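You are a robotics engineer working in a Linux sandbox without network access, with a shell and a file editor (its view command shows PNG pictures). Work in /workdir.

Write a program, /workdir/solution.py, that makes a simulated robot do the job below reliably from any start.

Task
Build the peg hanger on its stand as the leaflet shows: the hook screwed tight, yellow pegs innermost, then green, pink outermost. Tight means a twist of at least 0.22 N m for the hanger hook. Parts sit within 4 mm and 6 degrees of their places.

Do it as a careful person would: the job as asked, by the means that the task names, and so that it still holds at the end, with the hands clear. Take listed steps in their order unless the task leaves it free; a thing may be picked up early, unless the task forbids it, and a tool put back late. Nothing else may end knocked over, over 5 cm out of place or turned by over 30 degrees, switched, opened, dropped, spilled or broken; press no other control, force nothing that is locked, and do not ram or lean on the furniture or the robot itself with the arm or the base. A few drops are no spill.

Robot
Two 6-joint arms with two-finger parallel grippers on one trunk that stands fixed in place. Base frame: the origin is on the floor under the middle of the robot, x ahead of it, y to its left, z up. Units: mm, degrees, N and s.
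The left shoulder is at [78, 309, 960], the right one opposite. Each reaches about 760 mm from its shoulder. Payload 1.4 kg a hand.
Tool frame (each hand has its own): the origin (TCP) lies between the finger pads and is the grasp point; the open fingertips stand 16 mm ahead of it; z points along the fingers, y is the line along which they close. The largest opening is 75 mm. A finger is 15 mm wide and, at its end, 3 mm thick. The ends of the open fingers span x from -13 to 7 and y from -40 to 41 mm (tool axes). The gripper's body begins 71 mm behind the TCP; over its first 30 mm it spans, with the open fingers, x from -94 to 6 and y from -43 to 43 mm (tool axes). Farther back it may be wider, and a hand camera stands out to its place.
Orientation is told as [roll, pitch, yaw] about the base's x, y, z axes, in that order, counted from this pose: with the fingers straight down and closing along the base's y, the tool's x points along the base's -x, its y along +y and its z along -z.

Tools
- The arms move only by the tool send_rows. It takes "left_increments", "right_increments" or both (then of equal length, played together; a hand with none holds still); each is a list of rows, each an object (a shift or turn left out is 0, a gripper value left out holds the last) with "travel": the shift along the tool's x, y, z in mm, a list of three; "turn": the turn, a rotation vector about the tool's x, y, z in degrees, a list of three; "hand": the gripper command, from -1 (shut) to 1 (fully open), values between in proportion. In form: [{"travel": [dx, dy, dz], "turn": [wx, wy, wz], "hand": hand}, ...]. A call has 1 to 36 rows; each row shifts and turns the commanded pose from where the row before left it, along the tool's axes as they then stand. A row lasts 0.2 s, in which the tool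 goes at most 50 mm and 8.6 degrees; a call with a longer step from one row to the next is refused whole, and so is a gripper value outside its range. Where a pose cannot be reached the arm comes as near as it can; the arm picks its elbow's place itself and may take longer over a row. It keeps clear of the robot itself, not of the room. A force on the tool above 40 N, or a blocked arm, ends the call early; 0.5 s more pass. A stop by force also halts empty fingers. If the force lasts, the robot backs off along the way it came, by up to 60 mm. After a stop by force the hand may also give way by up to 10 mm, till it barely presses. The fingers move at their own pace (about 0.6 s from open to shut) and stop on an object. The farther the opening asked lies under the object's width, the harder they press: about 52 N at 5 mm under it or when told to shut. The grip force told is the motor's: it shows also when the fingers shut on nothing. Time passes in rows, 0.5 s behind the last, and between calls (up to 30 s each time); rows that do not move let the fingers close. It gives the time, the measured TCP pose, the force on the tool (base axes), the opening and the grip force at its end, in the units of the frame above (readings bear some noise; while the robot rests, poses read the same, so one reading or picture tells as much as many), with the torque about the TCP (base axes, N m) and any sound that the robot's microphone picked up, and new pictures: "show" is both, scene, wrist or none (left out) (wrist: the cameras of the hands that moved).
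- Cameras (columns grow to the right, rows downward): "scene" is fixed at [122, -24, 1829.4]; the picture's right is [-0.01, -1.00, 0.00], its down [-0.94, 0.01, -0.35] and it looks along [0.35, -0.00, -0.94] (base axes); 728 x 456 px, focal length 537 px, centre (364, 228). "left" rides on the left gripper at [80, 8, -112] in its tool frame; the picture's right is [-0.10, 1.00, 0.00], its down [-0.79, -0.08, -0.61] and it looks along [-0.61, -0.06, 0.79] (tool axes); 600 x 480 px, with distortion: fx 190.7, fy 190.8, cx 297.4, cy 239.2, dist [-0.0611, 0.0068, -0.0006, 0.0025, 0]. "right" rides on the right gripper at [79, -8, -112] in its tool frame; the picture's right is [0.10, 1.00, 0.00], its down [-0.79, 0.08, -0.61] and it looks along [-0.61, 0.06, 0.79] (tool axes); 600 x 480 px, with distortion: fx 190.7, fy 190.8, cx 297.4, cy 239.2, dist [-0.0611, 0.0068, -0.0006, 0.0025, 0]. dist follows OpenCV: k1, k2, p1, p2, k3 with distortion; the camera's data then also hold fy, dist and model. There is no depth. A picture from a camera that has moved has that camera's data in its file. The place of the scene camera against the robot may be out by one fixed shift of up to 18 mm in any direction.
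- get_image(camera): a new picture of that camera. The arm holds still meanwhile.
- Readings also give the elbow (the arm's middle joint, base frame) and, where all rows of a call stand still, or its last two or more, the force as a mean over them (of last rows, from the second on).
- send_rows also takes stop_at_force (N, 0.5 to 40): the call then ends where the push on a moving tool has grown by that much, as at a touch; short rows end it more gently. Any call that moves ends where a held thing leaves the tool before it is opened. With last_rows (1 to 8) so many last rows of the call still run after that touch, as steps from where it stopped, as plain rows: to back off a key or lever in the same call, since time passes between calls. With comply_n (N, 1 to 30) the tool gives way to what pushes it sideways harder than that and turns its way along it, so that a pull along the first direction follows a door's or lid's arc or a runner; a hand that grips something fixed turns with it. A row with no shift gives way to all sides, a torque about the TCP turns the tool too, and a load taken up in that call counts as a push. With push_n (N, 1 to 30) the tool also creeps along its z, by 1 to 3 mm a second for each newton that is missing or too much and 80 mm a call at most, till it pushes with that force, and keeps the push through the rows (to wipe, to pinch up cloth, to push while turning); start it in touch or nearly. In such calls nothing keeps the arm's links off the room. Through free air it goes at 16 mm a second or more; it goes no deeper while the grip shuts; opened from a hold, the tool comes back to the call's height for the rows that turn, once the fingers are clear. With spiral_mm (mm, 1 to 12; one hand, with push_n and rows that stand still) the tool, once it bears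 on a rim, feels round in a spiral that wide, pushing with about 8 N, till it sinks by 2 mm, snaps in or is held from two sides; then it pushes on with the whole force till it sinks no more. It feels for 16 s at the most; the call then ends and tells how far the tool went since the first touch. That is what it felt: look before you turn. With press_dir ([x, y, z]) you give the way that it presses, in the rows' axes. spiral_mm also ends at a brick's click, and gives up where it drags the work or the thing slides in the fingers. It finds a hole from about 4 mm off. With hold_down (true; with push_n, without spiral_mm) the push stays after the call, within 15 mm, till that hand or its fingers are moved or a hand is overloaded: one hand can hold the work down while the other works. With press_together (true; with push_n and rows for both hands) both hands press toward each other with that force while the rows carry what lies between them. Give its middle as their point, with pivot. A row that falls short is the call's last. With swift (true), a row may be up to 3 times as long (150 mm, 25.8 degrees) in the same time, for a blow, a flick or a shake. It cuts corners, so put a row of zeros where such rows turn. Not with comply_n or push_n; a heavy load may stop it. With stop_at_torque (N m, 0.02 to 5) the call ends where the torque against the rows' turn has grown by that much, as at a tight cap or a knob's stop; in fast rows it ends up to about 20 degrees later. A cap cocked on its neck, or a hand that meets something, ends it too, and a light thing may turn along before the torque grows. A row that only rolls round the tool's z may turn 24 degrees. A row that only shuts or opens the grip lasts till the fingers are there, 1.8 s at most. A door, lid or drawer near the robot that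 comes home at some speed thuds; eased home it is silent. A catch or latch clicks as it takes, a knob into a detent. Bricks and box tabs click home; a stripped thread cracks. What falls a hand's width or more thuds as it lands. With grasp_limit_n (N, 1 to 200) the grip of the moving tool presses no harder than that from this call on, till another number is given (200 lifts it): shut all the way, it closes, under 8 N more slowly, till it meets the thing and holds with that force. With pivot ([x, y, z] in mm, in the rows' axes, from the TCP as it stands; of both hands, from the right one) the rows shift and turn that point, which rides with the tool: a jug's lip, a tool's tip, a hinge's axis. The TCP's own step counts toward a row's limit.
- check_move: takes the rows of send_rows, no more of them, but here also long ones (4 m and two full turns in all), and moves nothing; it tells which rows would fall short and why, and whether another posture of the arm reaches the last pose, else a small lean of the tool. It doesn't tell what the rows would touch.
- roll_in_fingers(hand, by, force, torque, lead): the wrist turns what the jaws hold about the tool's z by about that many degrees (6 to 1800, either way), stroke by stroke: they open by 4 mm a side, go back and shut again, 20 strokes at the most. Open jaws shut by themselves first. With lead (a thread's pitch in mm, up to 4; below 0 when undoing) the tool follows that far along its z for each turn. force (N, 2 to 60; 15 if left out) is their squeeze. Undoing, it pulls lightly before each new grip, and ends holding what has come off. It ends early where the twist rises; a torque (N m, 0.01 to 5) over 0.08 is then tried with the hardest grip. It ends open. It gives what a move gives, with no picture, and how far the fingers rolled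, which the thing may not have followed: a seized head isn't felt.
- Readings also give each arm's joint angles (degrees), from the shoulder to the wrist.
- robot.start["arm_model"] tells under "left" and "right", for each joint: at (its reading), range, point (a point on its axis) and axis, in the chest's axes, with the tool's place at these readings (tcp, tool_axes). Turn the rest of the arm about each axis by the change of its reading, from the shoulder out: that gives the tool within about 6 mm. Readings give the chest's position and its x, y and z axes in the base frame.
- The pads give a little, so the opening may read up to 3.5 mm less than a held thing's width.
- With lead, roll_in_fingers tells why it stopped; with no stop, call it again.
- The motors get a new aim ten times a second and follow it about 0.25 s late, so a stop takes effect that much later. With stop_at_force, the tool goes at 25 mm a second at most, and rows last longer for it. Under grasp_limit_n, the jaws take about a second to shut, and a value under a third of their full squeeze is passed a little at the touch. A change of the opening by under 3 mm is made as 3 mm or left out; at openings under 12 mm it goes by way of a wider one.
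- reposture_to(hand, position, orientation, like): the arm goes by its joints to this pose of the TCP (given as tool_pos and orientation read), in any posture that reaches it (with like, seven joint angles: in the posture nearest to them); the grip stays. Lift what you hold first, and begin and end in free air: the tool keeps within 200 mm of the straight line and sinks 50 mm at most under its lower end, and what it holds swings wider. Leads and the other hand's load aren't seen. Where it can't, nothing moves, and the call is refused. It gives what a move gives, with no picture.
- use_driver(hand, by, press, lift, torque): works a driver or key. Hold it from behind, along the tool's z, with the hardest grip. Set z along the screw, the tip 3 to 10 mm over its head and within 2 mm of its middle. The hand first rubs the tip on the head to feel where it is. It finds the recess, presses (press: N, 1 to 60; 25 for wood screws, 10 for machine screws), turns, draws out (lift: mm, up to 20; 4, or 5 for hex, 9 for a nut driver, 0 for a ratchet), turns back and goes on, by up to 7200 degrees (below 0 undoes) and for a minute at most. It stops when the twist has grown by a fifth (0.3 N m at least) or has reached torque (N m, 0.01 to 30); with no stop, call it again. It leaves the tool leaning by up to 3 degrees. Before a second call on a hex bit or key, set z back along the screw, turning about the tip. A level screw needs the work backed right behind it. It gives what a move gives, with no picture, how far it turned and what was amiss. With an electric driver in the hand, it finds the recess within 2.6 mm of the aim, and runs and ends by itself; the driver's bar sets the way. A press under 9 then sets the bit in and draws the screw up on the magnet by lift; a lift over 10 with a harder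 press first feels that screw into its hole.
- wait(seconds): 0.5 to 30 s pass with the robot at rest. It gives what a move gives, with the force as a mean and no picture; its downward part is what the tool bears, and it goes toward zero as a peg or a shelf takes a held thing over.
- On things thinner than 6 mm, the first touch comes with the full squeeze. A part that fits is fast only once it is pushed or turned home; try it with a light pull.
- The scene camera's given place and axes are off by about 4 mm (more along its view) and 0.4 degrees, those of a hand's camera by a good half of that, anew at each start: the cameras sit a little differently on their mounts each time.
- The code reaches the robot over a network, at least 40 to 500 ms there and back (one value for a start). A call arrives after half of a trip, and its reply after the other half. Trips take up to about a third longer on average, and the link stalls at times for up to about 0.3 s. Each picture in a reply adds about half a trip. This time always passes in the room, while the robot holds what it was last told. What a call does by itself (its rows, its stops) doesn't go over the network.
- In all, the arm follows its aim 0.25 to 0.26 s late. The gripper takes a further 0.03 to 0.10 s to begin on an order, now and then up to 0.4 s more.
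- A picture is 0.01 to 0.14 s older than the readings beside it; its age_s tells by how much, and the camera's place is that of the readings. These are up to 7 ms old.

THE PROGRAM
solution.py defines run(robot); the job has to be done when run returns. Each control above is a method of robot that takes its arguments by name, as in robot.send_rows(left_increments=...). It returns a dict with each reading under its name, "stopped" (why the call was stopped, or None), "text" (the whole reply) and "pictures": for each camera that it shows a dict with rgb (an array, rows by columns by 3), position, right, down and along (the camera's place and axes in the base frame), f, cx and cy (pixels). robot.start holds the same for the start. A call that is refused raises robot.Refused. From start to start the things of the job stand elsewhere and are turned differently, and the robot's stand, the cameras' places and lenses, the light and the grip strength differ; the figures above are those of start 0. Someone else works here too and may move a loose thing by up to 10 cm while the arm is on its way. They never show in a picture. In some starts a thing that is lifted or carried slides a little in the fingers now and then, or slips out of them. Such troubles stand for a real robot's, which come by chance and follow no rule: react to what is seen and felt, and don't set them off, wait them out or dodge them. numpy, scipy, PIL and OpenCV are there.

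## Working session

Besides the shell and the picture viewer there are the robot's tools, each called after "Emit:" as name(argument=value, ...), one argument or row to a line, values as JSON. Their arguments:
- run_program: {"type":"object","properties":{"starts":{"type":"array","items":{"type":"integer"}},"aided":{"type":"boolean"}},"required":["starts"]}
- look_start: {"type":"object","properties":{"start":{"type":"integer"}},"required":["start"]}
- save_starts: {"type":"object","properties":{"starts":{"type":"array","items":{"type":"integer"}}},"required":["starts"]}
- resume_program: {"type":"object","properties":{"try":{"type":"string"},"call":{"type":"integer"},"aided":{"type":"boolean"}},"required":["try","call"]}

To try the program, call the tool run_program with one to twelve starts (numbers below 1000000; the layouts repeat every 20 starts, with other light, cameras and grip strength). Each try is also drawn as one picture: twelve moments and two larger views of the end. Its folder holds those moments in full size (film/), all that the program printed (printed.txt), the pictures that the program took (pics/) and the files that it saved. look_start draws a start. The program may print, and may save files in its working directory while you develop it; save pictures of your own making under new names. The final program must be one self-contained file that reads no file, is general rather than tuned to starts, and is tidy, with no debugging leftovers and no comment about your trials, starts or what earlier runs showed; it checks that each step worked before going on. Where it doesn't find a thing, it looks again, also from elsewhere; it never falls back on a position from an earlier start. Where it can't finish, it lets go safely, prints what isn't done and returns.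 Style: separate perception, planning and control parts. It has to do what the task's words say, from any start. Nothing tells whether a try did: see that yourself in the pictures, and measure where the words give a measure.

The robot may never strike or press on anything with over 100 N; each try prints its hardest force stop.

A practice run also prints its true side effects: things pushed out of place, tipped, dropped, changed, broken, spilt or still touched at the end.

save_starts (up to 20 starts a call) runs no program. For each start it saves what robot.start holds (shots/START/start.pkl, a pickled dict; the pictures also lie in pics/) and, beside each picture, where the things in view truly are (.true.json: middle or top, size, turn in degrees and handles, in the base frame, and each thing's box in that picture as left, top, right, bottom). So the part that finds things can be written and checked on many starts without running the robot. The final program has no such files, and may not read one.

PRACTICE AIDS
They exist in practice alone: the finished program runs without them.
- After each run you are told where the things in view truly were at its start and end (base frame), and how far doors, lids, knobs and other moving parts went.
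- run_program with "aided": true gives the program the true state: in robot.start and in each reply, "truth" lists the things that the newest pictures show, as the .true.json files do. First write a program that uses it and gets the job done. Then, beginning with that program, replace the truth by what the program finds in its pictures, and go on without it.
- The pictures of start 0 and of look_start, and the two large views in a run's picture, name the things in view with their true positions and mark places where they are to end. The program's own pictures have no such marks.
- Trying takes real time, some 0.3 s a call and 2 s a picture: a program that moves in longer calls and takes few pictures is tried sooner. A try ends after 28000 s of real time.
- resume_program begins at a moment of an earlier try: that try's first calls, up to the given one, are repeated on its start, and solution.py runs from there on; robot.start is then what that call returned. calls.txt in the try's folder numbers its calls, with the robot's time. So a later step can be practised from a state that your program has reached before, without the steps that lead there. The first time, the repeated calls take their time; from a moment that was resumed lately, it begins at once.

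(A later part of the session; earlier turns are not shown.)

```bash
cd /workdir; cat src/b_parts.py src/c_perception.py
```

```text
# ======================================================================================
# Shapes of the things and of the robot
# ======================================================================================

TABLE = 740.0
TABLE_AREA = np.array([[320.0, -560.0], [900.0, 560.0]])
POST_TOP, TENON_TOP = 85.5, 98.4
HUB_TOP, STUD_TOP = 27.7, 51.5
SOCKET = 17.5
ARM_THICK, TONGUE, TONGUE_END = 9.2, -70.5, -29.0
RINGS = (-20.0, 20.0, 60.0)
RAIL_TOP, RACK_TOP = 26.8, 90.0
PEG_HEAD, PEG_LENGTH = 13.2, 92.0
HOOK_EYE = 52.5
RACK_HOLES = [(x, y) for x in (-50, 0, 50) for y in (-69, -23, 23, 69)]
PEG_COLOURS = ("yellow", "green", "pink")


@dataclass(eq=False)
class Part:
    """A kind of thing: its shape, by how many equal steps it can be turned, and how it may lie."""
    name: str
    body: Body
    symmetry: int
    rests: list = field(default_factory=lambda: [np.eye(4)])


def stand_part():
    return Part("stand", Body([Cylinder(49.6, 0, 11.2), Cylinder(16.2, 11, POST_TOP),
                               box(both(7.85), both(7.85), (POST_TOP - 1, TENON_TOP))]).sample(), 4)


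def hub_part():
    sockets = [box((SOCKET - 4.15, SOCKET + 4.15), both(6.25), (4, HUB_TOP + 1), at(yaw=yaw))
               for yaw in range(0, 360, 90)]
    return Part("hub", Body([box(both(26), both(26), (0, HUB_TOP), holes=sockets),
                             Cylinder(4.7, HUB_TOP - 1, STUD_TOP)]).sample(), 4)


def arm_part():
    flat = (-ARM_THICK, 0)
    rings = [Cylinder(14.9, *flat, at(x), [Cylinder(9.25, -ARM_THICK - 0.1, 0.1, at(x))]) for x in RINGS]
    necks = [box((x + 11, x + 29), both(6.95), flat) for x in RINGS[:2]]
    bar = box((-75, RINGS[0] - 10), both(9.85), flat)
    tongue = box((TONGUE - 3.9, TONGUE + 3.9), both(5.9), (TONGUE_END, -1))
    return Part("arm", Body(rings + necks + [bar, tongue]).sample(), 1, [at(z=RAIL_TOP + ARM_THICK)])


def hook_part():
    upright = pose(rot(90 * X), (0, 0, HOOK_EYE))
    mouth = Solid([(x, y, z + HOOK_EYE) for x, z in ((0, 0), (-40, -8), (-40, -40), (0, -40)) for y in both(3.85)])
    eye = Cylinder(22, *both(3.75), upright, [Cylinder(15, *both(3.85), upright), mouth])
    return Part("hook", Body([Cylinder(26, 0, 4.8), Cylinder(14.2, 4, 20), eye]).sample(), 1)


def peg_part():
    return Part("peg", Body([Cylinder(11.1, -PEG_HEAD, 0), Cylinder(7.5, -60, -PEG_HEAD + 1)]).sample(), 1,
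                [at(z=RACK_TOP + PEG_HEAD)])


def rack_part():
    legs = [box(both(75), (95.4, 104.6), (0, RACK_TOP), at(yaw=yaw)) for yaw in (0, 180)]
    return Part("rack", Body([box(both(75), both(104.6), (RACK_TOP - 8, RACK_TOP))] + legs, 4).sample(), 2)


def rails_part():
    rails = [box((x - 4.8, x + 4.8), both(100), (0, RAIL_TOP)) for x in (-46, 40)]
    ties = [box((-46, 40), (y - 4, y + 4), (0, 8)) for y in both(96)]
    return Part("rails", Body(rails + ties).sample(), 1)


def leaflet_part():
    return Part("leaflet", Body([box((0, 298), both(210.5), (-2, 0))], 5).sample(), 1,
                [pose(rot(-56.5 * Y), (0, 0, 3))])


STAND, HUB, ARM, HOOK, PEG = stand_part(), hub_part(), arm_part(), hook_part(), peg_part()
RACK, RAILS, LEAFLET = rack_part(), rails_part(), leaflet_part()

FINGER_TIP = ((6, 16, 3), (-7, 16, 3), (-17, 4, 5), (-35, -18, 9), (5.5, -18, 10), (5.5, 0, 7))
FINGER_ROOT = ((-35, -18, 9), (5.5, -18, 10), (5.5, -62, 25), (-55, -33, 10), (-55, -62, 25))
FINGER_HEEL = ((-55, -33, 10), (-95, -47, 6), (-95, -62, 12), (-55, -62, 25))


def finger(side):
    """One finger with its pad in the plane y = 0; each corner is x, z and the thickness there."""
    return Body([Solid([(x, side * y, z) for x, z, thick in piece for y in (0, thick)])
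                 for piece in (FINGER_TIP, FINGER_ROOT, FINGER_HEEL)])


FINGERS = {side: finger(side) for side in (-1, 1)}
PALM = Body([box((-94, 6), both(43), (-101, -66)), Cylinder(32, -205, -100, at(-44))])
CAMERA_POD = Body([box((74, 102), both(21), (-136, -106)), box((-20, 80), both(12), (-130, -112))])
UPPER_ARM = Body([Cylinder(48, -30, 300)])
WRIST = Body([Cylinder(48, -45, 85)])


def gripper(opening):
    """The bodies of a gripper, each with its pose in the tool frame."""
    return [(body, at(y=side * opening / 2)) for side, body in FINGERS.items()] + [(PALM, at()), (CAMERA_POD, at())]


def links(points):
    """The bodies of an arm's links, given the points on its joints' axes."""
    return [(body, facing(points[i + 1] - points[i], points[i])) for i, body in ((1, UPPER_ARM), (2, UPPER_ARM), (3, WRIST))]


# ======================================================================================
# Perception
# ======================================================================================

RANDOM = np.random.default_rng(0)
GOOD_FIT = 0.55
RESTING = np.array([1, 1, 0, 0, 0, 1.0])


def spread(shift, turn):
    return np.array([shift] * 3 + [turn] * 3, float)


class View:
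    """One picture with its lens, its edges and its colours."""

    def __init__(self, camera, picture):
        self.camera = camera
        self.image = picture["rgb"].astype(np.float32)
        self.size = np.array(self.image.shape[1::-1])
        self.focal = np.array([picture["f"], picture.get("fy", picture["f"])])
        self.middle = np.array([picture["cx"], picture["cy"]]) - 0.5
        self.distortion = np.array(picture.get("dist", np.zeros(5)), float)
        axes = np.array([picture["right"], picture["down"], picture["along"]]).T
        self.told = self.pose = pose(nearest_rotation(axes), picture["position"])
        self.smooth = cv2.GaussianBlur(self.image, (0, 0), 0.9)
        self.edge_distance = self.edge_distances()
        self.colours = self.classify(self.table_colour())

    def project(self, points):
        local = apply(inverse(self.pose), points)
        flat = np.clip(local[..., :2] / np.maximum(local[..., 2:], 1), -2.2, 2.2)
        x, y = flat[..., 0], flat[..., 1]
        r = x * x + y * y
        k1, k2, p1, p2, k3 = self.distortion
        gain = 1 + r * (k1 + r * (k2 + r * k3))
        bent = [x * gain + 2 * p1 * x * y + p2 * (r + 2 * x * x), y * gain + p1 * (r + 2 * y * y) + 2 * p2 * x * y]
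        return np.stack(bent, -1) * self.focal + self.middle

    def shows(self, points):
        local, pixels = apply(inverse(self.pose), points), self.project(points)
        return ((local[..., 2] > 20) & (norm(local[..., :2]) < 2.1 * local[..., 2])
                & (pixels > 5).all(-1) & (pixels < self.size - 6).all(-1))

    def on_level(self, pixels, height):
        """Where the rays through these pixels meet a level plane; those that miss it go far off."""
        lens = np.array([[self.focal[0], 0, self.middle[0]], [0, self.focal[1], self.middle[1]], [0, 0, 1]])
        flat = cv2.undistortPointsIter(pixels.reshape(-1, 1, 2).astype(float), lens, self.distortion, None, None,
                                       (3, 30, 1e-8)).reshape(-1, 2)
        rays = np.c_[flat, np.ones(len(flat))] @ self.pose[:3, :3].T
        return self.pose[:3, 3] + rays * ((height - self.pose[2, 3]) / np.minimum(rays[:, 2], -1e-3))[:, None]

    def cells(self, points):
        """Row and column of each point."""
        pixels = np.clip(self.project(points) + 0.5, 0, self.size - 1).astype(int)
        return pixels[..., 1], pixels[..., 0]

    def edge_distances(self):
        """For eight directions, how far each pixel is from an edge that faces that way."""
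        gx, gy = cv2.Sobel(self.smooth, cv2.CV_32F, 1, 0), cv2.Sobel(self.smooth, cv2.CV_32F, 0, 1)
        channel = (gx * gx + gy * gy).argmax(2)[..., None]
        gx, gy = (np.take_along_axis(g, channel, 2)[..., 0] for g in (gx, gy))
        edges = cv2.Canny(gx.astype(np.int16), gy.astype(np.int16), 22, 40, L2gradient=True) > 0
        angle = np.arctan2(gy, gx)
        return np.stack([cv2.distanceTransform((~edges | (np.abs(np.sin(angle - k * np.pi / 8)) > 0.36)).astype(np.uint8),
                                               cv2.DIST_L2, 3) for k in range(8)])

    def table_colour(self):
        grid = np.stack(np.meshgrid(*np.linspace(*TABLE_AREA, 70).T, [TABLE]), -1).reshape(-1, 3)
        colours = self.smooth[self.cells(grid[self.shows(grid)])]
        red, green, blue = np.log(colours + 4).T
        beige = colours[(np.abs(red - green - 0.12) < 0.14) & (np.abs(blue - green + 0.3) < 0.17) & (green > 4)]
        return np.median(beige, axis=0) if len(beige) > 20 else np.array([160.0, 142, 110])

    def classify(self, table):
        """Masks of the parts' colours, judged against the table's so that the light drops out."""
        red, green, blue = np.moveaxis(np.log((self.smooth + 4) / (table + 4)), 2, 0)
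        reddish, bluish = red - green, blue - green
        return {"blue": (reddish < -0.15) & (bluish > 0.4),
                "pink": (reddish > 0.28) & (bluish > 0.12),
                "green": (reddish < -0.3) & (bluish < 0.05),
                "yellow": (np.abs(reddish - 0.05) < 0.2) & (bluish < -0.45 - np.maximum(reddish - 0.12, 0) * 4),
                "wood": (reddish > 0.15) & (bluish < 0.05) & (bluish > -0.65),
                "white": (np.abs(reddish + 0.03) < 0.11) & (np.abs(bluish - 0.17) < 0.115) & (green > -0.55)}

    def seek_edges(self, pixels, normals, reach):
        """For each pixel, how far along its normal the likeliest edge lies, and whether there is one."""
        steps = np.arange(-reach - 1, reach + 1.01, 0.5)
        line = pixels[:, None] + steps[None, :, None] * normals[:, None]
        along = (normals[:, ::-1] * (1, -1))[:, None]
        profile = sum(cv2.remap(self.image, (line + side * along).astype(np.float32), None, cv2.INTER_CUBIC,
                                borderMode=cv2.BORDER_REPLICATE) for side in (-0.7, 0, 0.7)) / 3
        slope = norm(profile[:, 2:] - profile[:, :-2]) / np.sqrt(3)
        before, here, after, steps = slope[:, :-2], slope[:, 1:-1], slope[:, 2:], steps[2:-2]
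        score = ((here >= before) & (here > after) & (here > 3)) * np.sqrt(here) * np.exp(-0.5 * (steps / (0.6 * reach)) ** 2)
        best = np.arange(len(pixels)), score.argmax(1)
        fine = 0.25 * (before - after)[best] / np.minimum((before - 2 * here + after)[best], -1e-6)
        return steps[best[1]] + fine, score[best] > 0


@dataclass
class Fit:
    """A part's pose in a picture; pull is the twist by which the guess held it back."""
    pose: np.ndarray
    pull: np.ndarray
    covariance: np.ndarray
    quality: float
    seen: float


class Matcher:
    """Fits one part's shape to one picture, among bodies that may hide it."""

    def __init__(self, view, part, colour, screens):
        self.view, self.body, self.mask, self.screens = view, part.body, view.colours[colour], screens
        self.eye = view.pose[:3, 3]

    def unhidden(self, points, screens=None):
        """Which of these points are in the picture and behind no other body."""
        clear = self.view.shows(points)
        rays = points - self.eye
        for body, place, grow in self.screens if screens is None else screens:
            centre = apply(place, body.centre) - self.eye
            nearest = np.clip(rays @ centre / (rays ** 2).sum(1), 0, 1)[:, None] * rays
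            near = np.flatnonzero(clear & (norm(nearest - centre) < body.radius + grow))
            if len(near):
                back = inverse(place)
                clear[near] = ~body.hides(apply(back, self.eye), apply(back, points[near]), grow)
        return clear

    def features(self, place):
        """Edge points in sight (own frame), their normals and weights, inner points, and the share in sight."""
        eye = apply(inverse(place), self.eye)
        points, tangents = self.body.outline(eye)
        front = ~self.body.hides(eye, points, -0.15)
        points, tangents = points[front], tangents[front]
        clear = self.unhidden(apply(place, points))
        points, tangents = points[clear], tangents[clear]
        run = self.view.project(apply(place, points + 0.1 * tangents)) - self.view.project(apply(place, points))
        weights = np.minimum(1, norm(run) * 10 * self.body.step / 3)
        core = self.body.core[self.unhidden(apply(place, self.body.core))]
        return points, unit(run)[:, ::-1] * (-1, 1), weights, core, clear.mean()

    def search(self, place, covariance, features):
        """The best-looking pose within the given uncertainty, by repeated sampling."""
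        points, normals, weights, core, _ = features
        some = RANDOM.choice(len(points), min(len(points), 90), replace=False, p=weights / weights.sum())
        points, core = points[some] @ place[:3, :3].T, core[:24] @ place[:3, :3].T
        direction = np.round(np.arctan2(normals[some, 1], normals[some, 0]) * 8 / np.pi).astype(int) % 8
        root = np.linalg.cholesky(covariance)
        blur = self.blur(place, covariance)
        draws = np.vstack([np.zeros(6), RANDOM.normal(size=(int(np.clip(150 * blur, 200, 2500)), 6))])
        for shrink in (0.4, 0.25, 0.15, 0.1, 0.06, 0.03):
            cap = np.clip(1.5 * blur * shrink, 2.5, 8)
            twists = draws @ root.T
            turns, origins = rot(twists[:, 3:]).transpose(0, 2, 1), place[:3, 3] + twists[:, None, :3]
            gaps = self.view.edge_distance[(direction, *self.view.cells(points @ turns + origins))]
            cost = np.minimum(gaps, cap).mean(1) / cap + 0.004 * (draws ** 2).sum(1)
            if len(core):
                cost += 0.7 * (1 - self.mask[self.view.cells(core @ turns + origins)].mean(1))
            best = draws[np.argsort(cost)[:15]]
            draws = np.vstack([best, np.repeat(best, 20, 0) + 1.3 * shrink * RANDOM.normal(size=(300, 6))])
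        return nudge(place, root @ best[0])

    def slopes(self, place, points):
        """Pixels of these points, and how they move with a twist of the part."""
        pixels = self.view.project(apply(place, points))
        moved = [self.view.project(apply(nudge(place, 0.01 * axis), points)) for axis in np.eye(6)]
        return pixels, np.stack([(other - pixels) / 0.01 for other in moved], -1)

    def blur(self, place, covariance):
        """The uncertainty in pixels."""
        slopes = self.slopes(place, self.body.core[:12])[1]
        return np.sqrt(np.einsum("nij,jk,nik->n", slopes, covariance, slopes).mean())

    def fit(self, guess, covariance):
        """The pose near a guess at which the edges agree best; None if too little is in sight."""
        place, features = guess, self.features(guess)
        covariance = covariance + 1e-4 * np.eye(6)
        if features[2].sum() > 8 and self.blur(guess, covariance) > 1:
            place = self.search(guess, covariance, features)
            features = self.features(place)
        points, normals, weights, core, seen = features
        if weights.sum() <= 8 or seen < 0.2:
            return None
        stiffness = np.linalg.inv(covariance)
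        for reach in (2.5, 2, 1.5, 1.5):
            pixels, slopes = self.slopes(place, points)
            offsets, found = self.view.seek_edges(pixels, normals, reach)
            slopes = np.einsum("ni,nij->nj", normals, slopes)
            step, drift = np.zeros(6), between(guess, place)
            for _ in range(4):
                trust = weights * found / (1 + ((offsets - slopes @ step) / (0.35 * reach)) ** 2) / 0.5 ** 2
                information = slopes.T @ (slopes * trust[:, None])
                step = np.linalg.solve(information + stiffness, slopes.T @ (trust * offsets) - stiffness @ drift)
            place = nudge(place, step)
        direction = np.round(np.arctan2(normals[:, 1], normals[:, 0]) * 8 / np.pi).astype(int) % 8
        on_edge = self.view.edge_distance[(direction, *self.view.cells(apply(place, points)))] < 1.5
        quality = np.average(on_edge & found & (np.abs(offsets - slopes @ step) < 0.9), weights=weights)
        if len(core) > 3:
            quality *= min(1, 0.4 + self.mask[self.view.cells(apply(place, core))].mean())
        information += 1e-3 * np.eye(6)
        drift = between(guess, place)
        unbiased = np.linalg.solve(information, stiffness @ drift)
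        return Fit(place, unbiased, np.linalg.inv(information) + self.shape_doubt(place), quality, seen)

    def shape_doubt(self, place):
        """Covariance that stays however many edges agree, as shading and shape shift them all alike."""
        ray = apply(place, self.body.centre) - self.eye
        pixel = norm(ray) / self.view.focal[0]
        sideways, turn = 0.12 + 0.2 * pixel, 0.002 + 0.3 * pixel / self.body.radius
        sigma = np.array([sideways, sideways, sideways + 0.7 * turn * norm(ray)] + [turn / RAD] * 3)
        root = carried(-place[:3, :3] @ self.body.centre) @ turned(facing(ray)) * sigma
        return root @ root.T

    def hunt(self, rests, yaws, claimed, area, tries):
        """Fits of the part wherever its colour shows on the table outside the claimed bodies, best first."""
        mask = cv2.morphologyEx(self.mask.astype(np.uint8), cv2.MORPH_OPEN, np.ones((2, 2)))
        pixels = np.argwhere(mask)[:, ::-1]
        guesses, scores = [], []
        for rest in rests if len(pixels) else ():
            middle = apply(rest, self.body.core).mean(0)
            spots = self.view.on_level(RANDOM.permutation(pixels)[:20000], TABLE + middle[2])
            spots = spots[((spots[:, :2] > area[0]) & (spots[:, :2] < area[1])).all(1)]
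            spots = spots[np.unique((spots[:, :2] // (self.body.radius / 9)), axis=0, return_index=True)[1]]
            spots = spots[self.unhidden(spots) & self.unhidden(2 * spots - self.eye, claimed)]
            spots = RANDOM.permutation(spots)[:500]
            for yaw in yaws if len(spots) else ():
                base = at(yaw=yaw) @ shifted(rest, -middle)
                scores.append(self.rough_scores(base, spots))
                guesses += [(base, spot) for spot in spots]
        fits, tried = [], []
        for index in np.argsort(-np.concatenate(scores))[:3000] if scores else ():
            guess = shifted(*guesses[index])
            marks = apply(guess, self.body.core[:8])
            if all(norm(marks - other).mean() > 0.35 * self.body.radius for other in tried):
                tried.append(marks)
                fits.append(self.fit(guess, self.leeway(guess)))
                if len(tried) == tries:
                    break
        return sorted(filter(None, fits), key=lambda fit: -fit.quality * min(1, 0.5 + fit.seen))

    def leeway(self, guess):
        """Covariance of a guess that comes from a hunt."""
        scatter = RESTING * spread(self.body.radius / 9 + 2, 7) + spread(0.012 * norm(guess[:3, 3] - self.eye), 1)
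        return np.diag(scatter ** 2)

    def rough_scores(self, base, spots):
        """How well colour and edges agree if the part, turned as base, lay at each of these spots."""
        eye = apply(inverse(shifted(base, np.median(spots, axis=0))), self.eye)
        points, tangents = self.body.outline(eye)
        some = RANDOM.permutation(len(points))[:140]
        some = some[~self.body.hides(eye, points[some], -0.15)]
        points = apply(base, points[some]) + spots[:, None]
        run = self.view.project(points + tangents[some] @ base[:3, :3].T) - self.view.project(points)
        direction = np.round(np.arctan2(run[..., 0], -run[..., 1]) * 8 / np.pi).astype(int) % 8
        cap = np.maximum(3, self.view.focal[0] * self.body.radius / 6 / norm(spots - self.eye))[:, None]
        gaps = np.minimum(self.view.edge_distance[(direction, *self.view.cells(points))] / cap, 1).mean(1)
        return self.mask[self.view.cells(apply(base, self.body.core) + spots[:, None])].mean(1) - gaps
```

```bash
cd /workdir; cat src/d_world.py src/e_planning.py
```

```text
class Belief:
    """A Kalman filter over the robot's calibration and the poses of all things."""

    def __init__(self):
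        self.mean, self.covariance, self.used = np.zeros(300), np.zeros((300, 300)), 0

    def add(self, sigma, mean=0.0):
        block = slice(self.used, self.used + len(sigma))
        self.used, self.mean[block] = block.stop, mean
        self.loosen(block, sigma)
        return block

    def rows(self, block, matrix):
        """A Jacobian that is this matrix on the block and zero elsewhere."""
        jacobian = np.zeros((len(matrix), len(self.mean)))
        jacobian[:, block] = matrix
        return jacobian

    def spread_of(self, jacobian):
        return jacobian @ self.covariance @ jacobian.T

    def loosen(self, block, sigma):
        self.covariance[block, block] += np.diag(np.square(sigma))

    def redefine(self, block, jacobian, sigma):
        """Makes the block's error a function of all errors, plus fresh noise."""
        own, cross = self.spread_of(jacobian), jacobian @ self.covariance
        self.covariance[block], self.covariance[:, block] = cross, cross.T
        self.covariance[block, block] = own
        self.loosen(block, sigma)

    def update(self, jacobian, surprise, noise):
        cross = self.covariance @ jacobian.T
        gain = cross @ np.linalg.inv(jacobian @ cross + noise)
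        self.mean += gain @ surprise
        self.covariance -= gain @ cross.T
        self.covariance = (self.covariance + self.covariance.T) / 2


def told_pose(readings, side):
    rotation = Rotation.from_euler("xyz", readings[side + "_orientation"], degrees=True).as_matrix()
    return pose(rotation @ np.diag([-1.0, 1, -1]), readings[side + "_tool_pos"])


class Limb:
    """Where one arm truly is, given what its motors read."""
    PLAY = np.array([0.14, 0.09, 0.06, 0.12, 0.16, 0.12])
    MASSES = np.array([1.2, 1.0, 0.5, 0.8])
    CARRIED_BY = np.triu(np.ones((4, 4)))[[0, 0, 1, 2, 3, 3]]

    def __init__(self, side, start, belief):
        self.side, self.belief = side, belief
        self.linkage = Linkage(start["arm_model"][side], np.array(start["chest position"]))
        self.mount = inverse(told_pose(start, side)) @ View(side, start["pictures"][side]).told
        self.offsets = belief.add([2.0] * 6)
        self.sag = belief.add([0, 0.05, 0.08, 0.25, 0.5, 0.8], [0, 0.02, 0.06, 0.28, 0.68, 1.5])
        self.footing = belief.add([4, 4, 4, 0.8, 0.8, 0])
        self.mount_error = belief.add(spread(1.5, 0.3))
        self.play = belief.add(self.PLAY)
        self.joints, self.opening = self.linkage.backward(told_pose(start, side)), 75.0

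    def note(self, joints):
        """Takes new motor angles; the play in the joints is then another."""
        travel = np.abs(joints - self.joints).max()
        if travel > 0.12:
            self.belief.mean[self.play] *= 0.4
            self.belief.redefine(self.play, self.belief.rows(self.play, 0.4 * np.eye(6)), 0.92 * self.PLAY)
            self.belief.loosen(self.offsets, [0.004 * np.sqrt(travel)] * 6)
        self.joints = joints

    def gravity(self, joints):
        """The torque of the arm's own weight about each joint, N m."""
        tool, points, axes = self.linkage.chain(joints)
        centres = np.array([points[1:3].mean(0), points[2:4].mean(0), points[4], apply(tool, np.array([-35, 0, -90]))])
        moments = np.cross(centres[None] - points[:, None], -0.0098 * Z) @ axes[..., None]
        return (moments[..., 0] * self.MASSES * self.CARRIED_BY).sum(1)

    def bend(self, joints):
        """By how much the links stand off the motors' angles."""
        mean = self.belief.mean
        return mean[self.offsets] + mean[self.sag] * self.gravity(joints)

    def base(self):
        foot = pose(position=self.linkage.base)
        return nudge(foot, self.belief.mean[self.footing]) @ inverse(foot)

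    def chain(self, joints):
        tool, points, _ = self.linkage.chain(joints + self.bend(joints))
        base = self.base()
        return base @ tool, apply(base, points)

    def tool(self):
        """The tool's pose now and its Jacobian on the belief."""
        angles = self.joints + self.bend(self.joints) + self.belief.mean[self.play]
        tool, slopes, rows = self.base() @ self.linkage.forward(angles), self.linkage.jacobian(angles), self.belief.rows
        return tool, (rows(self.offsets, slopes) + rows(self.play, slopes)
                      + rows(self.sag, slopes * self.gravity(self.joints))
                      + rows(self.footing, carried(tool[:3, 3] - self.linkage.base)))

    def attached(self, place, block):
        """Pose and Jacobian of something fixed to the tool, whose own error is in this block."""
        tool, jacobian = self.tool()
        place = tool @ nudge(place, self.belief.mean[block])
        return place, carried(place[:3, 3] - tool[:3, 3]) @ jacobian + self.belief.rows(block, turned(tool))

    def rough_joints(self, tools):
        return self.linkage.backward(inverse(self.base()) @ tools) - self.belief.mean[self.offsets]

    def joints_for(self, tool):
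        """The motor angles that truly put the tool there."""
        angles = self.linkage.backward(inverse(self.base()) @ tool)
        return angles - self.bend(angles - self.belief.mean[self.offsets])

    def bodies(self, joints=None, opening=None):
        tool, points = self.chain(self.joints if joints is None else joints)
        hand = gripper(self.opening if opening is None else opening)
        return [(body, tool @ place) for body, place in hand] + links(points)


@dataclass(eq=False)
class Thing:
    """One real thing; its place is in its holder's tool frame while it is held."""
    part: Part
    colour: str
    block: slice
    place: np.ndarray = None
    holder: Limb = None
    loose: bool = True
    done: bool = False

    def __str__(self):
        return f"{self.colour} {self.part.name}"


class World:
    """What is known of the robot and the things on the table."""

    def __init__(self, start):
        self.belief = Belief()
        self.limbs = {side: Limb(side, start, self.belief) for side in ("left", "right")}
        self.scene_error = self.belief.add(spread(11, 0.4))
        self.things = []

    def new(self, part, colour, loose=True):
        self.things.append(Thing(part, colour, self.belief.add(np.zeros(6)), loose=loose))
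        return self.things[-1]

    def known(self, *left_out):
        return [thing for thing in self.things if thing.place is not None and thing not in left_out]

    def locate(self, thing):
        if thing.holder:
            return thing.holder.attached(thing.place, thing.block)
        return nudge(thing.place, self.belief.mean[thing.block]), self.belief.rows(thing.block, np.eye(6))

    def pose(self, thing):
        return self.locate(thing)[0] if thing.holder else nudge(thing.place, self.belief.mean[thing.block])

    def grip(self, thing):
        """A held thing's pose in the tool frame."""
        return nudge(thing.place, self.belief.mean[thing.block])

    def put(self, thing, place, sigma, like=None, holder=None):
        """Sets a thing's pose, as uncertain as the given (pose, Jacobian) that it hangs on, and sigma more."""
        jacobian = np.zeros((6, len(self.belief.mean)))
        if like:
            jacobian = carried(place[:3, 3] - like[0][:3, 3]) @ like[1]
        if holder:
            tool, of_tool = holder.tool()
            jacobian = turned(tool).T @ (jacobian - carried(place[:3, 3] - tool[:3, 3]) @ of_tool)
            place = inverse(tool) @ place
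        thing.place, thing.holder, self.belief.mean[thing.block] = place, holder, 0
        self.belief.redefine(thing.block, jacobian, sigma)

    def held_by(self, limb):
        return next((thing for thing in self.things if thing.holder is limb), None)

    def view(self, camera, picture):
        view = View(camera, picture)
        if camera in self.limbs:
            limb = self.limbs[camera]
            limb.note(limb.linkage.backward(view.told @ inverse(limb.mount)))
        return view

    def camera(self, view):
        if view.camera in self.limbs:
            limb = self.limbs[view.camera]
            return limb.attached(limb.mount, limb.mount_error)
        return nudge(view.told, self.belief.mean[self.scene_error]), self.belief.rows(self.scene_error, np.eye(6))

    def matcher(self, view, thing):
        view.pose = self.camera(view)[0]
        screens = [(other.part.body, self.pose(other), -0.15) for other in self.known(thing)]
        for side, limb in self.limbs.items():
            bodies = limb.bodies()
            screens += [(*body, 1.5) for body in bodies[:3]] if side == view.camera else [(*body, 6) for body in bodies]
        return Matcher(view, thing.part, thing.colour, screens)

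    def relation(self, view, thing):
        """A thing's pose, and the Jacobian of its twist as the camera would see it."""
        (place, of_thing), (camera, of_camera) = self.locate(thing), self.camera(view)
        return place, of_thing - carried(place[:3, 3] - camera[:3, 3]) @ of_camera

    def measure(self, view, thing):
        """Updates the belief by the thing's look in a picture.  True: seen; False: not there; None: out of sight."""
        place, jacobian = self.relation(view, thing)
        expected, matcher = self.belief.spread_of(jacobian), self.matcher(view, thing)
        if not view.shows(apply(place, thing.part.body.core)).any():
            return None
        fit = matcher.fit(place, 2 * expected + np.diag(spread(0.5, 0.5) ** 2))
        if fit and fit.quality < 0.72:
            wide = matcher.fit(place, 2 * expected + np.diag(spread(3.5, 8 if thing.holder else 4) ** 2))
            fit = wide if wide and wide.quality > fit.quality + 0.1 else fit
        TRACE(view, thing, fit, place, expected)
        if fit is None or fit.quality < GOOD_FIT:
            return False if fit and fit.seen > 0.45 else None
        self.absorb(view, thing, fit)
        return True

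    def absorb(self, view, thing, fit):
        """Takes in a fit; one far off what was expected means that the thing, or else the hand, has shifted."""
        place, jacobian = self.relation(view, thing)
        moved = between(place, fit.pose)
        surprise = moved + fit.pull
        if surprise @ np.linalg.solve(self.belief.spread_of(jacobian) + fit.covariance, surprise) > 30:
            if thing.loose:
                self.belief.loosen(thing.block, spread(norm(moved[:3]) + 0.5, norm(moved[3:]) + 0.5))
            elif view.camera in self.limbs:
                self.belief.loosen(self.limbs[view.camera].play, 3 * Limb.PLAY)
        self.belief.update(jacobian, surprise, fit.covariance)

    def discover(self, view, things, rests=None, area=TABLE_AREA):
        """Hunts a picture for things of one kind that have no known place."""
        missing = [thing for thing in things if thing.place is None]
        if not missing:
            return
        part, colour = missing[0].part, missing[0].colour
        claimed = [(other.part.body, self.pose(other), 8 if other.part is LEAFLET else 4) for other in self.known()
                   if other.colour == colour or other.part is LEAFLET]
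        yaws = np.arange(0, 360 / part.symmetry, np.clip(800 / part.body.radius, 8, 20))
        matcher = self.matcher(view, missing[0])
        for fit in matcher.hunt(rests or part.rests, yaws, claimed, area, 6 + 3 * len(missing)):
            if missing and fit.quality > GOOD_FIT + 0.05 and fit.seen > 0.5 and self.vacant(part, fit.pose, view):
                thing = missing.pop(0)
                self.put(thing, self.laid(part, fit.pose, view), RESTING * spread(30, 30) + spread(0.5, 0.3))
                self.absorb(view, thing, fit)

    def read_rack(self, view, rack, pegs):
        """Looks which colour of peg stands in each hole of the rack."""
        for x, y in RACK_HOLES:
            place = self.pose(rack) @ at(x, y, RACK_TOP + PEG_HEAD)
            if any(norm(self.pose(peg)[:3, 3] - place[:3, 3]) < 20 for peg in self.known() if peg.part is PEG):
                continue
            view.pose = self.camera(view)[0]
            head = view.cells(apply(place, PEG.body.core * (1, 1, 0)))
            colour = max(PEG_COLOURS, key=lambda name: view.colours[name][head].mean())
            peg = next((peg for peg in pegs if peg.place is None and peg.colour == colour), None)
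            if peg and view.colours[colour][head].mean() > 0.4:
                self.put(peg, place, (1.2, 1.2, 0.4, 1, 1, 3), self.locate(rack))
                if not self.measure(view, peg):
                    peg.place = None

    def laid(self, part, place, view):
        """The nearest way of resting on the table, slid along the line of sight."""
        rest = max(part.rests, key=lambda rest: rest[2, :3] @ place[2, :3])
        turn = place[:3, :3] @ rest[:3, :3].T
        ray = place[:3, 3] - view.pose[:3, 3]
        spot = place[:3, 3] + ray * (TABLE + rest[2, 3] - place[2, 3]) / ray[2]
        return pose(rot(np.arctan2(turn[1, 0] - turn[0, 1], turn[0, 0] + turn[1, 1]) / RAD * Z) @ rest[:3, :3], spot)

    def vacant(self, part, place, view):
        core = apply(self.laid(part, place, view), part.body.core)
        return all((other.part.body.distance(apply(inverse(self.pose(other)), core)) < 0).mean() < 0.2
                   for other in self.known())


def TRACE(*arguments):
    pass


# ======================================================================================
# Planning
# ======================================================================================

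FULL_OPENING = 75.0
JOINT_MARGIN = 3.5


@dataclass(eq=False)
class Grasp:
    """The tool's pose in a part's frame, the part's width there, and how good a hold that is."""
    tool: np.ndarray
    width: float
    worth: float

    @property
    def opening(self):
        return min(FULL_OPENING, self.width + (20 if self.width > 30 else 13))


def pinches(point, axis, width, worth, bites):
    """Grasps that close along an axis on a point, from all round; a bite is how far the tips reach past it."""
    for sign, angle, bite in itertools.product((1, -1), range(0, 360, 5), bites):
        frame = facing(sign * axis, point) @ pose(rot(90 * X) @ rot(angle * Y))
        yield Grasp(frame @ at(1 + 0.15 * (bite - 4), 0, bite - 16), width, worth + 0.06 * bite)


def round_pinches(point, width, worth, bites, yaws=range(0, 180, 15)):
    return [grasp for yaw in yaws for grasp in pinches(np.array(point), rot(yaw * Z) @ Y, width, worth, bites)]


def part_grasps():
    hub = [grasp for yaw in (0, 90) for x in (-14, 0, 14)
           for grasp in round_pinches(rot(yaw * Z) @ (x, 0, 18), 52, 1 - abs(x) / 30, (10,), [yaw])]
    hub += round_pinches((0, 0, STUD_TOP - 9), 9.4, -1, (8,))
    arm = [grasp for x in (-64, -57, -50, -43) for grasp in round_pinches((x, 0, -4), 19.7, 1, (4, 7, 11), [0])]
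    arm += round_pinches((RINGS[0], 0, -4), 29.8, -0.2, (7, 11), (-24, -12, 0, 12, 24))
    hook = round_pinches((0, 0, HOOK_EYE), 44, 1, (12,), [90]) + round_pinches((0, 0, HOOK_EYE - 6), 7.5, 1, (14,), [0])
    peg = round_pinches((0, 0, -3.5), 22.2, 1, (3, 4, 5))
    return {HUB: hub, ARM: arm, HOOK: hook, PEG: peg}


GRASPS = part_grasps()


class Obstacles:
    """The table and everything on it, as a cloud of points."""

    def __init__(self, world, limb, *left_out):
        things = [thing for thing in world.known(*left_out) if thing.holder is not limb]
        clouds = [apply(world.pose(thing), thing.part.body.cloud) for thing in things]
        for other in world.limbs.values():
            if other is not limb:
                clouds += [apply(place, body.corners) for body, place in other.bodies()]
        self.cloud = np.vstack(clouds)
        self.tree = cKDTree(self.cloud)

    def clearance(self, bodies, horizon=25.0):
        least = horizon
        for body, place in bodies:
            least = min(least, apply(place, body.corners)[:, 2].min() - TABLE)
            near = self.tree.query_ball_point(apply(place, body.centre), body.radius + max(least, 0))
            if near:
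                least = min(least, body.distance(apply(inverse(place), self.cloud[near])).min())
        return least


def hand_at(tool, opening):
    return [(body, tool @ place) for body, place in gripper(opening)]


def fits(part, grasp):
    """Whether the fingers can shut on the part there without meeting it elsewhere first."""
    cloud = apply(inverse(grasp.tool), part.body.cloud)
    gaps = [body.distance(apply(inverse(place), cloud)).min() for body, place in gripper(grasp.width + 2)]
    return min(gaps[:2]) > 0 and min(gaps[2:]) > 4


@dataclass
class Carry:
    """One pick and place: which hand takes the thing how, and where it brings it."""
    limb: Limb
    grasp: Grasp
    goal: np.ndarray
    score: float
    final: bool = True


class Planner:
    def __init__(self, world):
        self.world = world

    def reach(self, limb, tools, lift):
        """Joint room at these tool poses and straight above them."""
        raised = tools.copy()
        raised[..., 2, 3] += lift
        return np.minimum(*(limb.linkage.room(limb.rough_joints(poses)) for poses in (tools, raised))) - JOINT_MARGIN

    def ease(self, limb, tools, lift):
        """A score for working at these tool poses; minus infinity where the arm cannot."""
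        room = self.reach(limb, tools, lift)
        tilt = np.arccos(np.clip(-tools[..., 2, 2], -1, 1)) / RAD
        return np.where((room > 0) & (tilt < 80), np.minimum(room, 20) / 25 - np.maximum(tilt - 35, 0) / 40, -np.inf)

    def elbow_room(self, obstacles, tool, opening, lift):
        """A score for the space round the gripper there and on its way up."""
        bodies = [hand_at(shifted(tool, rise * Z), opening) for rise in (0, min(lift, 20), lift)]
        fingers = obstacles.clearance([body for hand in bodies for body in hand[:2]], 4)
        if fingers < 1.2:
            return -np.inf
        rest = obstacles.clearance([body for hand in bodies for body in hand[2:]], 15)
        return -np.inf if rest < 5 else (fingers - 4) / 6 + (rest - 15) / 15

    def options(self, thing, place, goals, lifts, limbs=None, grasps=None, patience=250):
        """The best carry of a thing from a place to any of the goals, or None."""
        grasps = grasps or GRASPS[thing.part]
        holds, worths = np.array([grasp.tool for grasp in grasps]), np.array([grasp.worth for grasp in grasps])
        best = None
        for limb in limbs or self.world.limbs.values():
            obstacles = Obstacles(self.world, limb, thing)
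            start = worths + self.ease(limb, place @ holds, lifts[0])
            usable = np.flatnonzero(np.isfinite(start))
            scores = start[usable] + self.ease(limb, np.array(goals)[:, None] @ holds[usable], lifts[1])
            taking, trials = {}, 0
            for flat in np.argsort(-scores, axis=None):
                goal, index = np.unravel_index(flat, scores.shape)
                score, grasp = scores[goal, index], grasps[usable[index]]
                if score <= (best.score if best else -np.inf) or trials > patience * (1 if best else 6):
                    break
                if index not in taking:
                    trials += 1
                    taking[index] = self.elbow_room(obstacles, place @ grasp.tool, grasp.opening, lifts[0]) \
                        if fits(thing.part, grasp) else -np.inf
                score += taking[index]
                if score > (best.score if best else -np.inf):
                    trials += 1
                    score += self.elbow_room(obstacles, goals[goal] @ grasp.tool, grasp.opening, lifts[1])
                    if score > (best.score if best else -np.inf):
                        best = Carry(limb, grasp, goals[goal], score)
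        return best

    def route(self, limb, target, opening=None):
        """Joint waypoints from where the arm is to the target that keep clear of everything."""
        held = self.world.held_by(limb)
        obstacles, start = Obstacles(self.world, limb), limb.joints

        def clearance(joints):
            bodies = limb.bodies(joints, opening)
            if held:
                bodies.append((held.part.body, limb.chain(joints)[0] @ self.world.grip(held)))
            return obstacles.clearance(bodies)

        ends = [(limb.chain(joints)[0][:3, 3], clearance(joints)) for joints in (start, target)]

        def shortfall(waypoints, enough):
            worst = 0
            for joints in RANDOM.permutation(spaced(limb.linkage, [start] + waypoints, 10, 5)):
                position = limb.linkage.forward(joints + limb.bend(joints))[:3, 3]
                wanted = min([22] + [gap - 3 + 0.25 * norm(position - end) for end, gap in ends])
                worst = max(worst, wanted - clearance(joints))
                if worst >= enough:
                    break
            return worst

        best, least = None, np.inf
        for waypoints in self.detours(limb, start, target):
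            short = shortfall(waypoints, least)
            if short < least:
                best, least = waypoints, short
            if least <= 0:
                break
        return best if least < 12 else None

    @staticmethod
    def detours(limb, start, target):
        """Ways from start to target: straight, then ever higher and nearer to the arm's base."""
        linkage = limb.linkage

        def over(joints, rise, back):
            tool = linkage.forward(joints)
            inward = unit((linkage.base - tool[:3, 3]) * (1, 1, 0))
            for more in (0, 30, 60, 100):
                tip = rot(0.2 * more * np.cross(Z, inward))
                via = linkage.backward(pose(tip @ tool[:3, :3], tool[:3, 3] + rise * Z + (back + more / 3) * inward))
                if linkage.room(via) > 2:
                    break
            return np.clip(via, linkage.limits[:, 0] + 2, linkage.limits[:, 1] - 2)

        yield [target]
        for rise, back in ((30, 0), (70, 0), (30, 80), (110, 0), (70, 80), (160, 40), (20, 160), (110, 160)):
            first, last = over(start, rise, back), over(target, rise, back)
            yield from ([first, target], [last, target], [first, last, target])
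            if back:
                yield [over(start, rise, 0), first, last, over(target, rise, 0), target]


def spaced(linkage, waypoints, step, turn):
    """Joint angles along the waypoints, so close that the tool moves about a step or a turn between them."""
    path = []
    for start, end in zip(waypoints, waypoints[1:]):
        twists = np.array([linkage.jacobian(start + share * (end - start)) @ (end - start) for share in (0, 0.5, 1)])
        count = int(max(norm(twists[:, :3]).max() / step, norm(twists[:, 3:]).max() / turn)) + 1
        path += list(np.linspace(start, end, count + 1)[1:])
    return path
```

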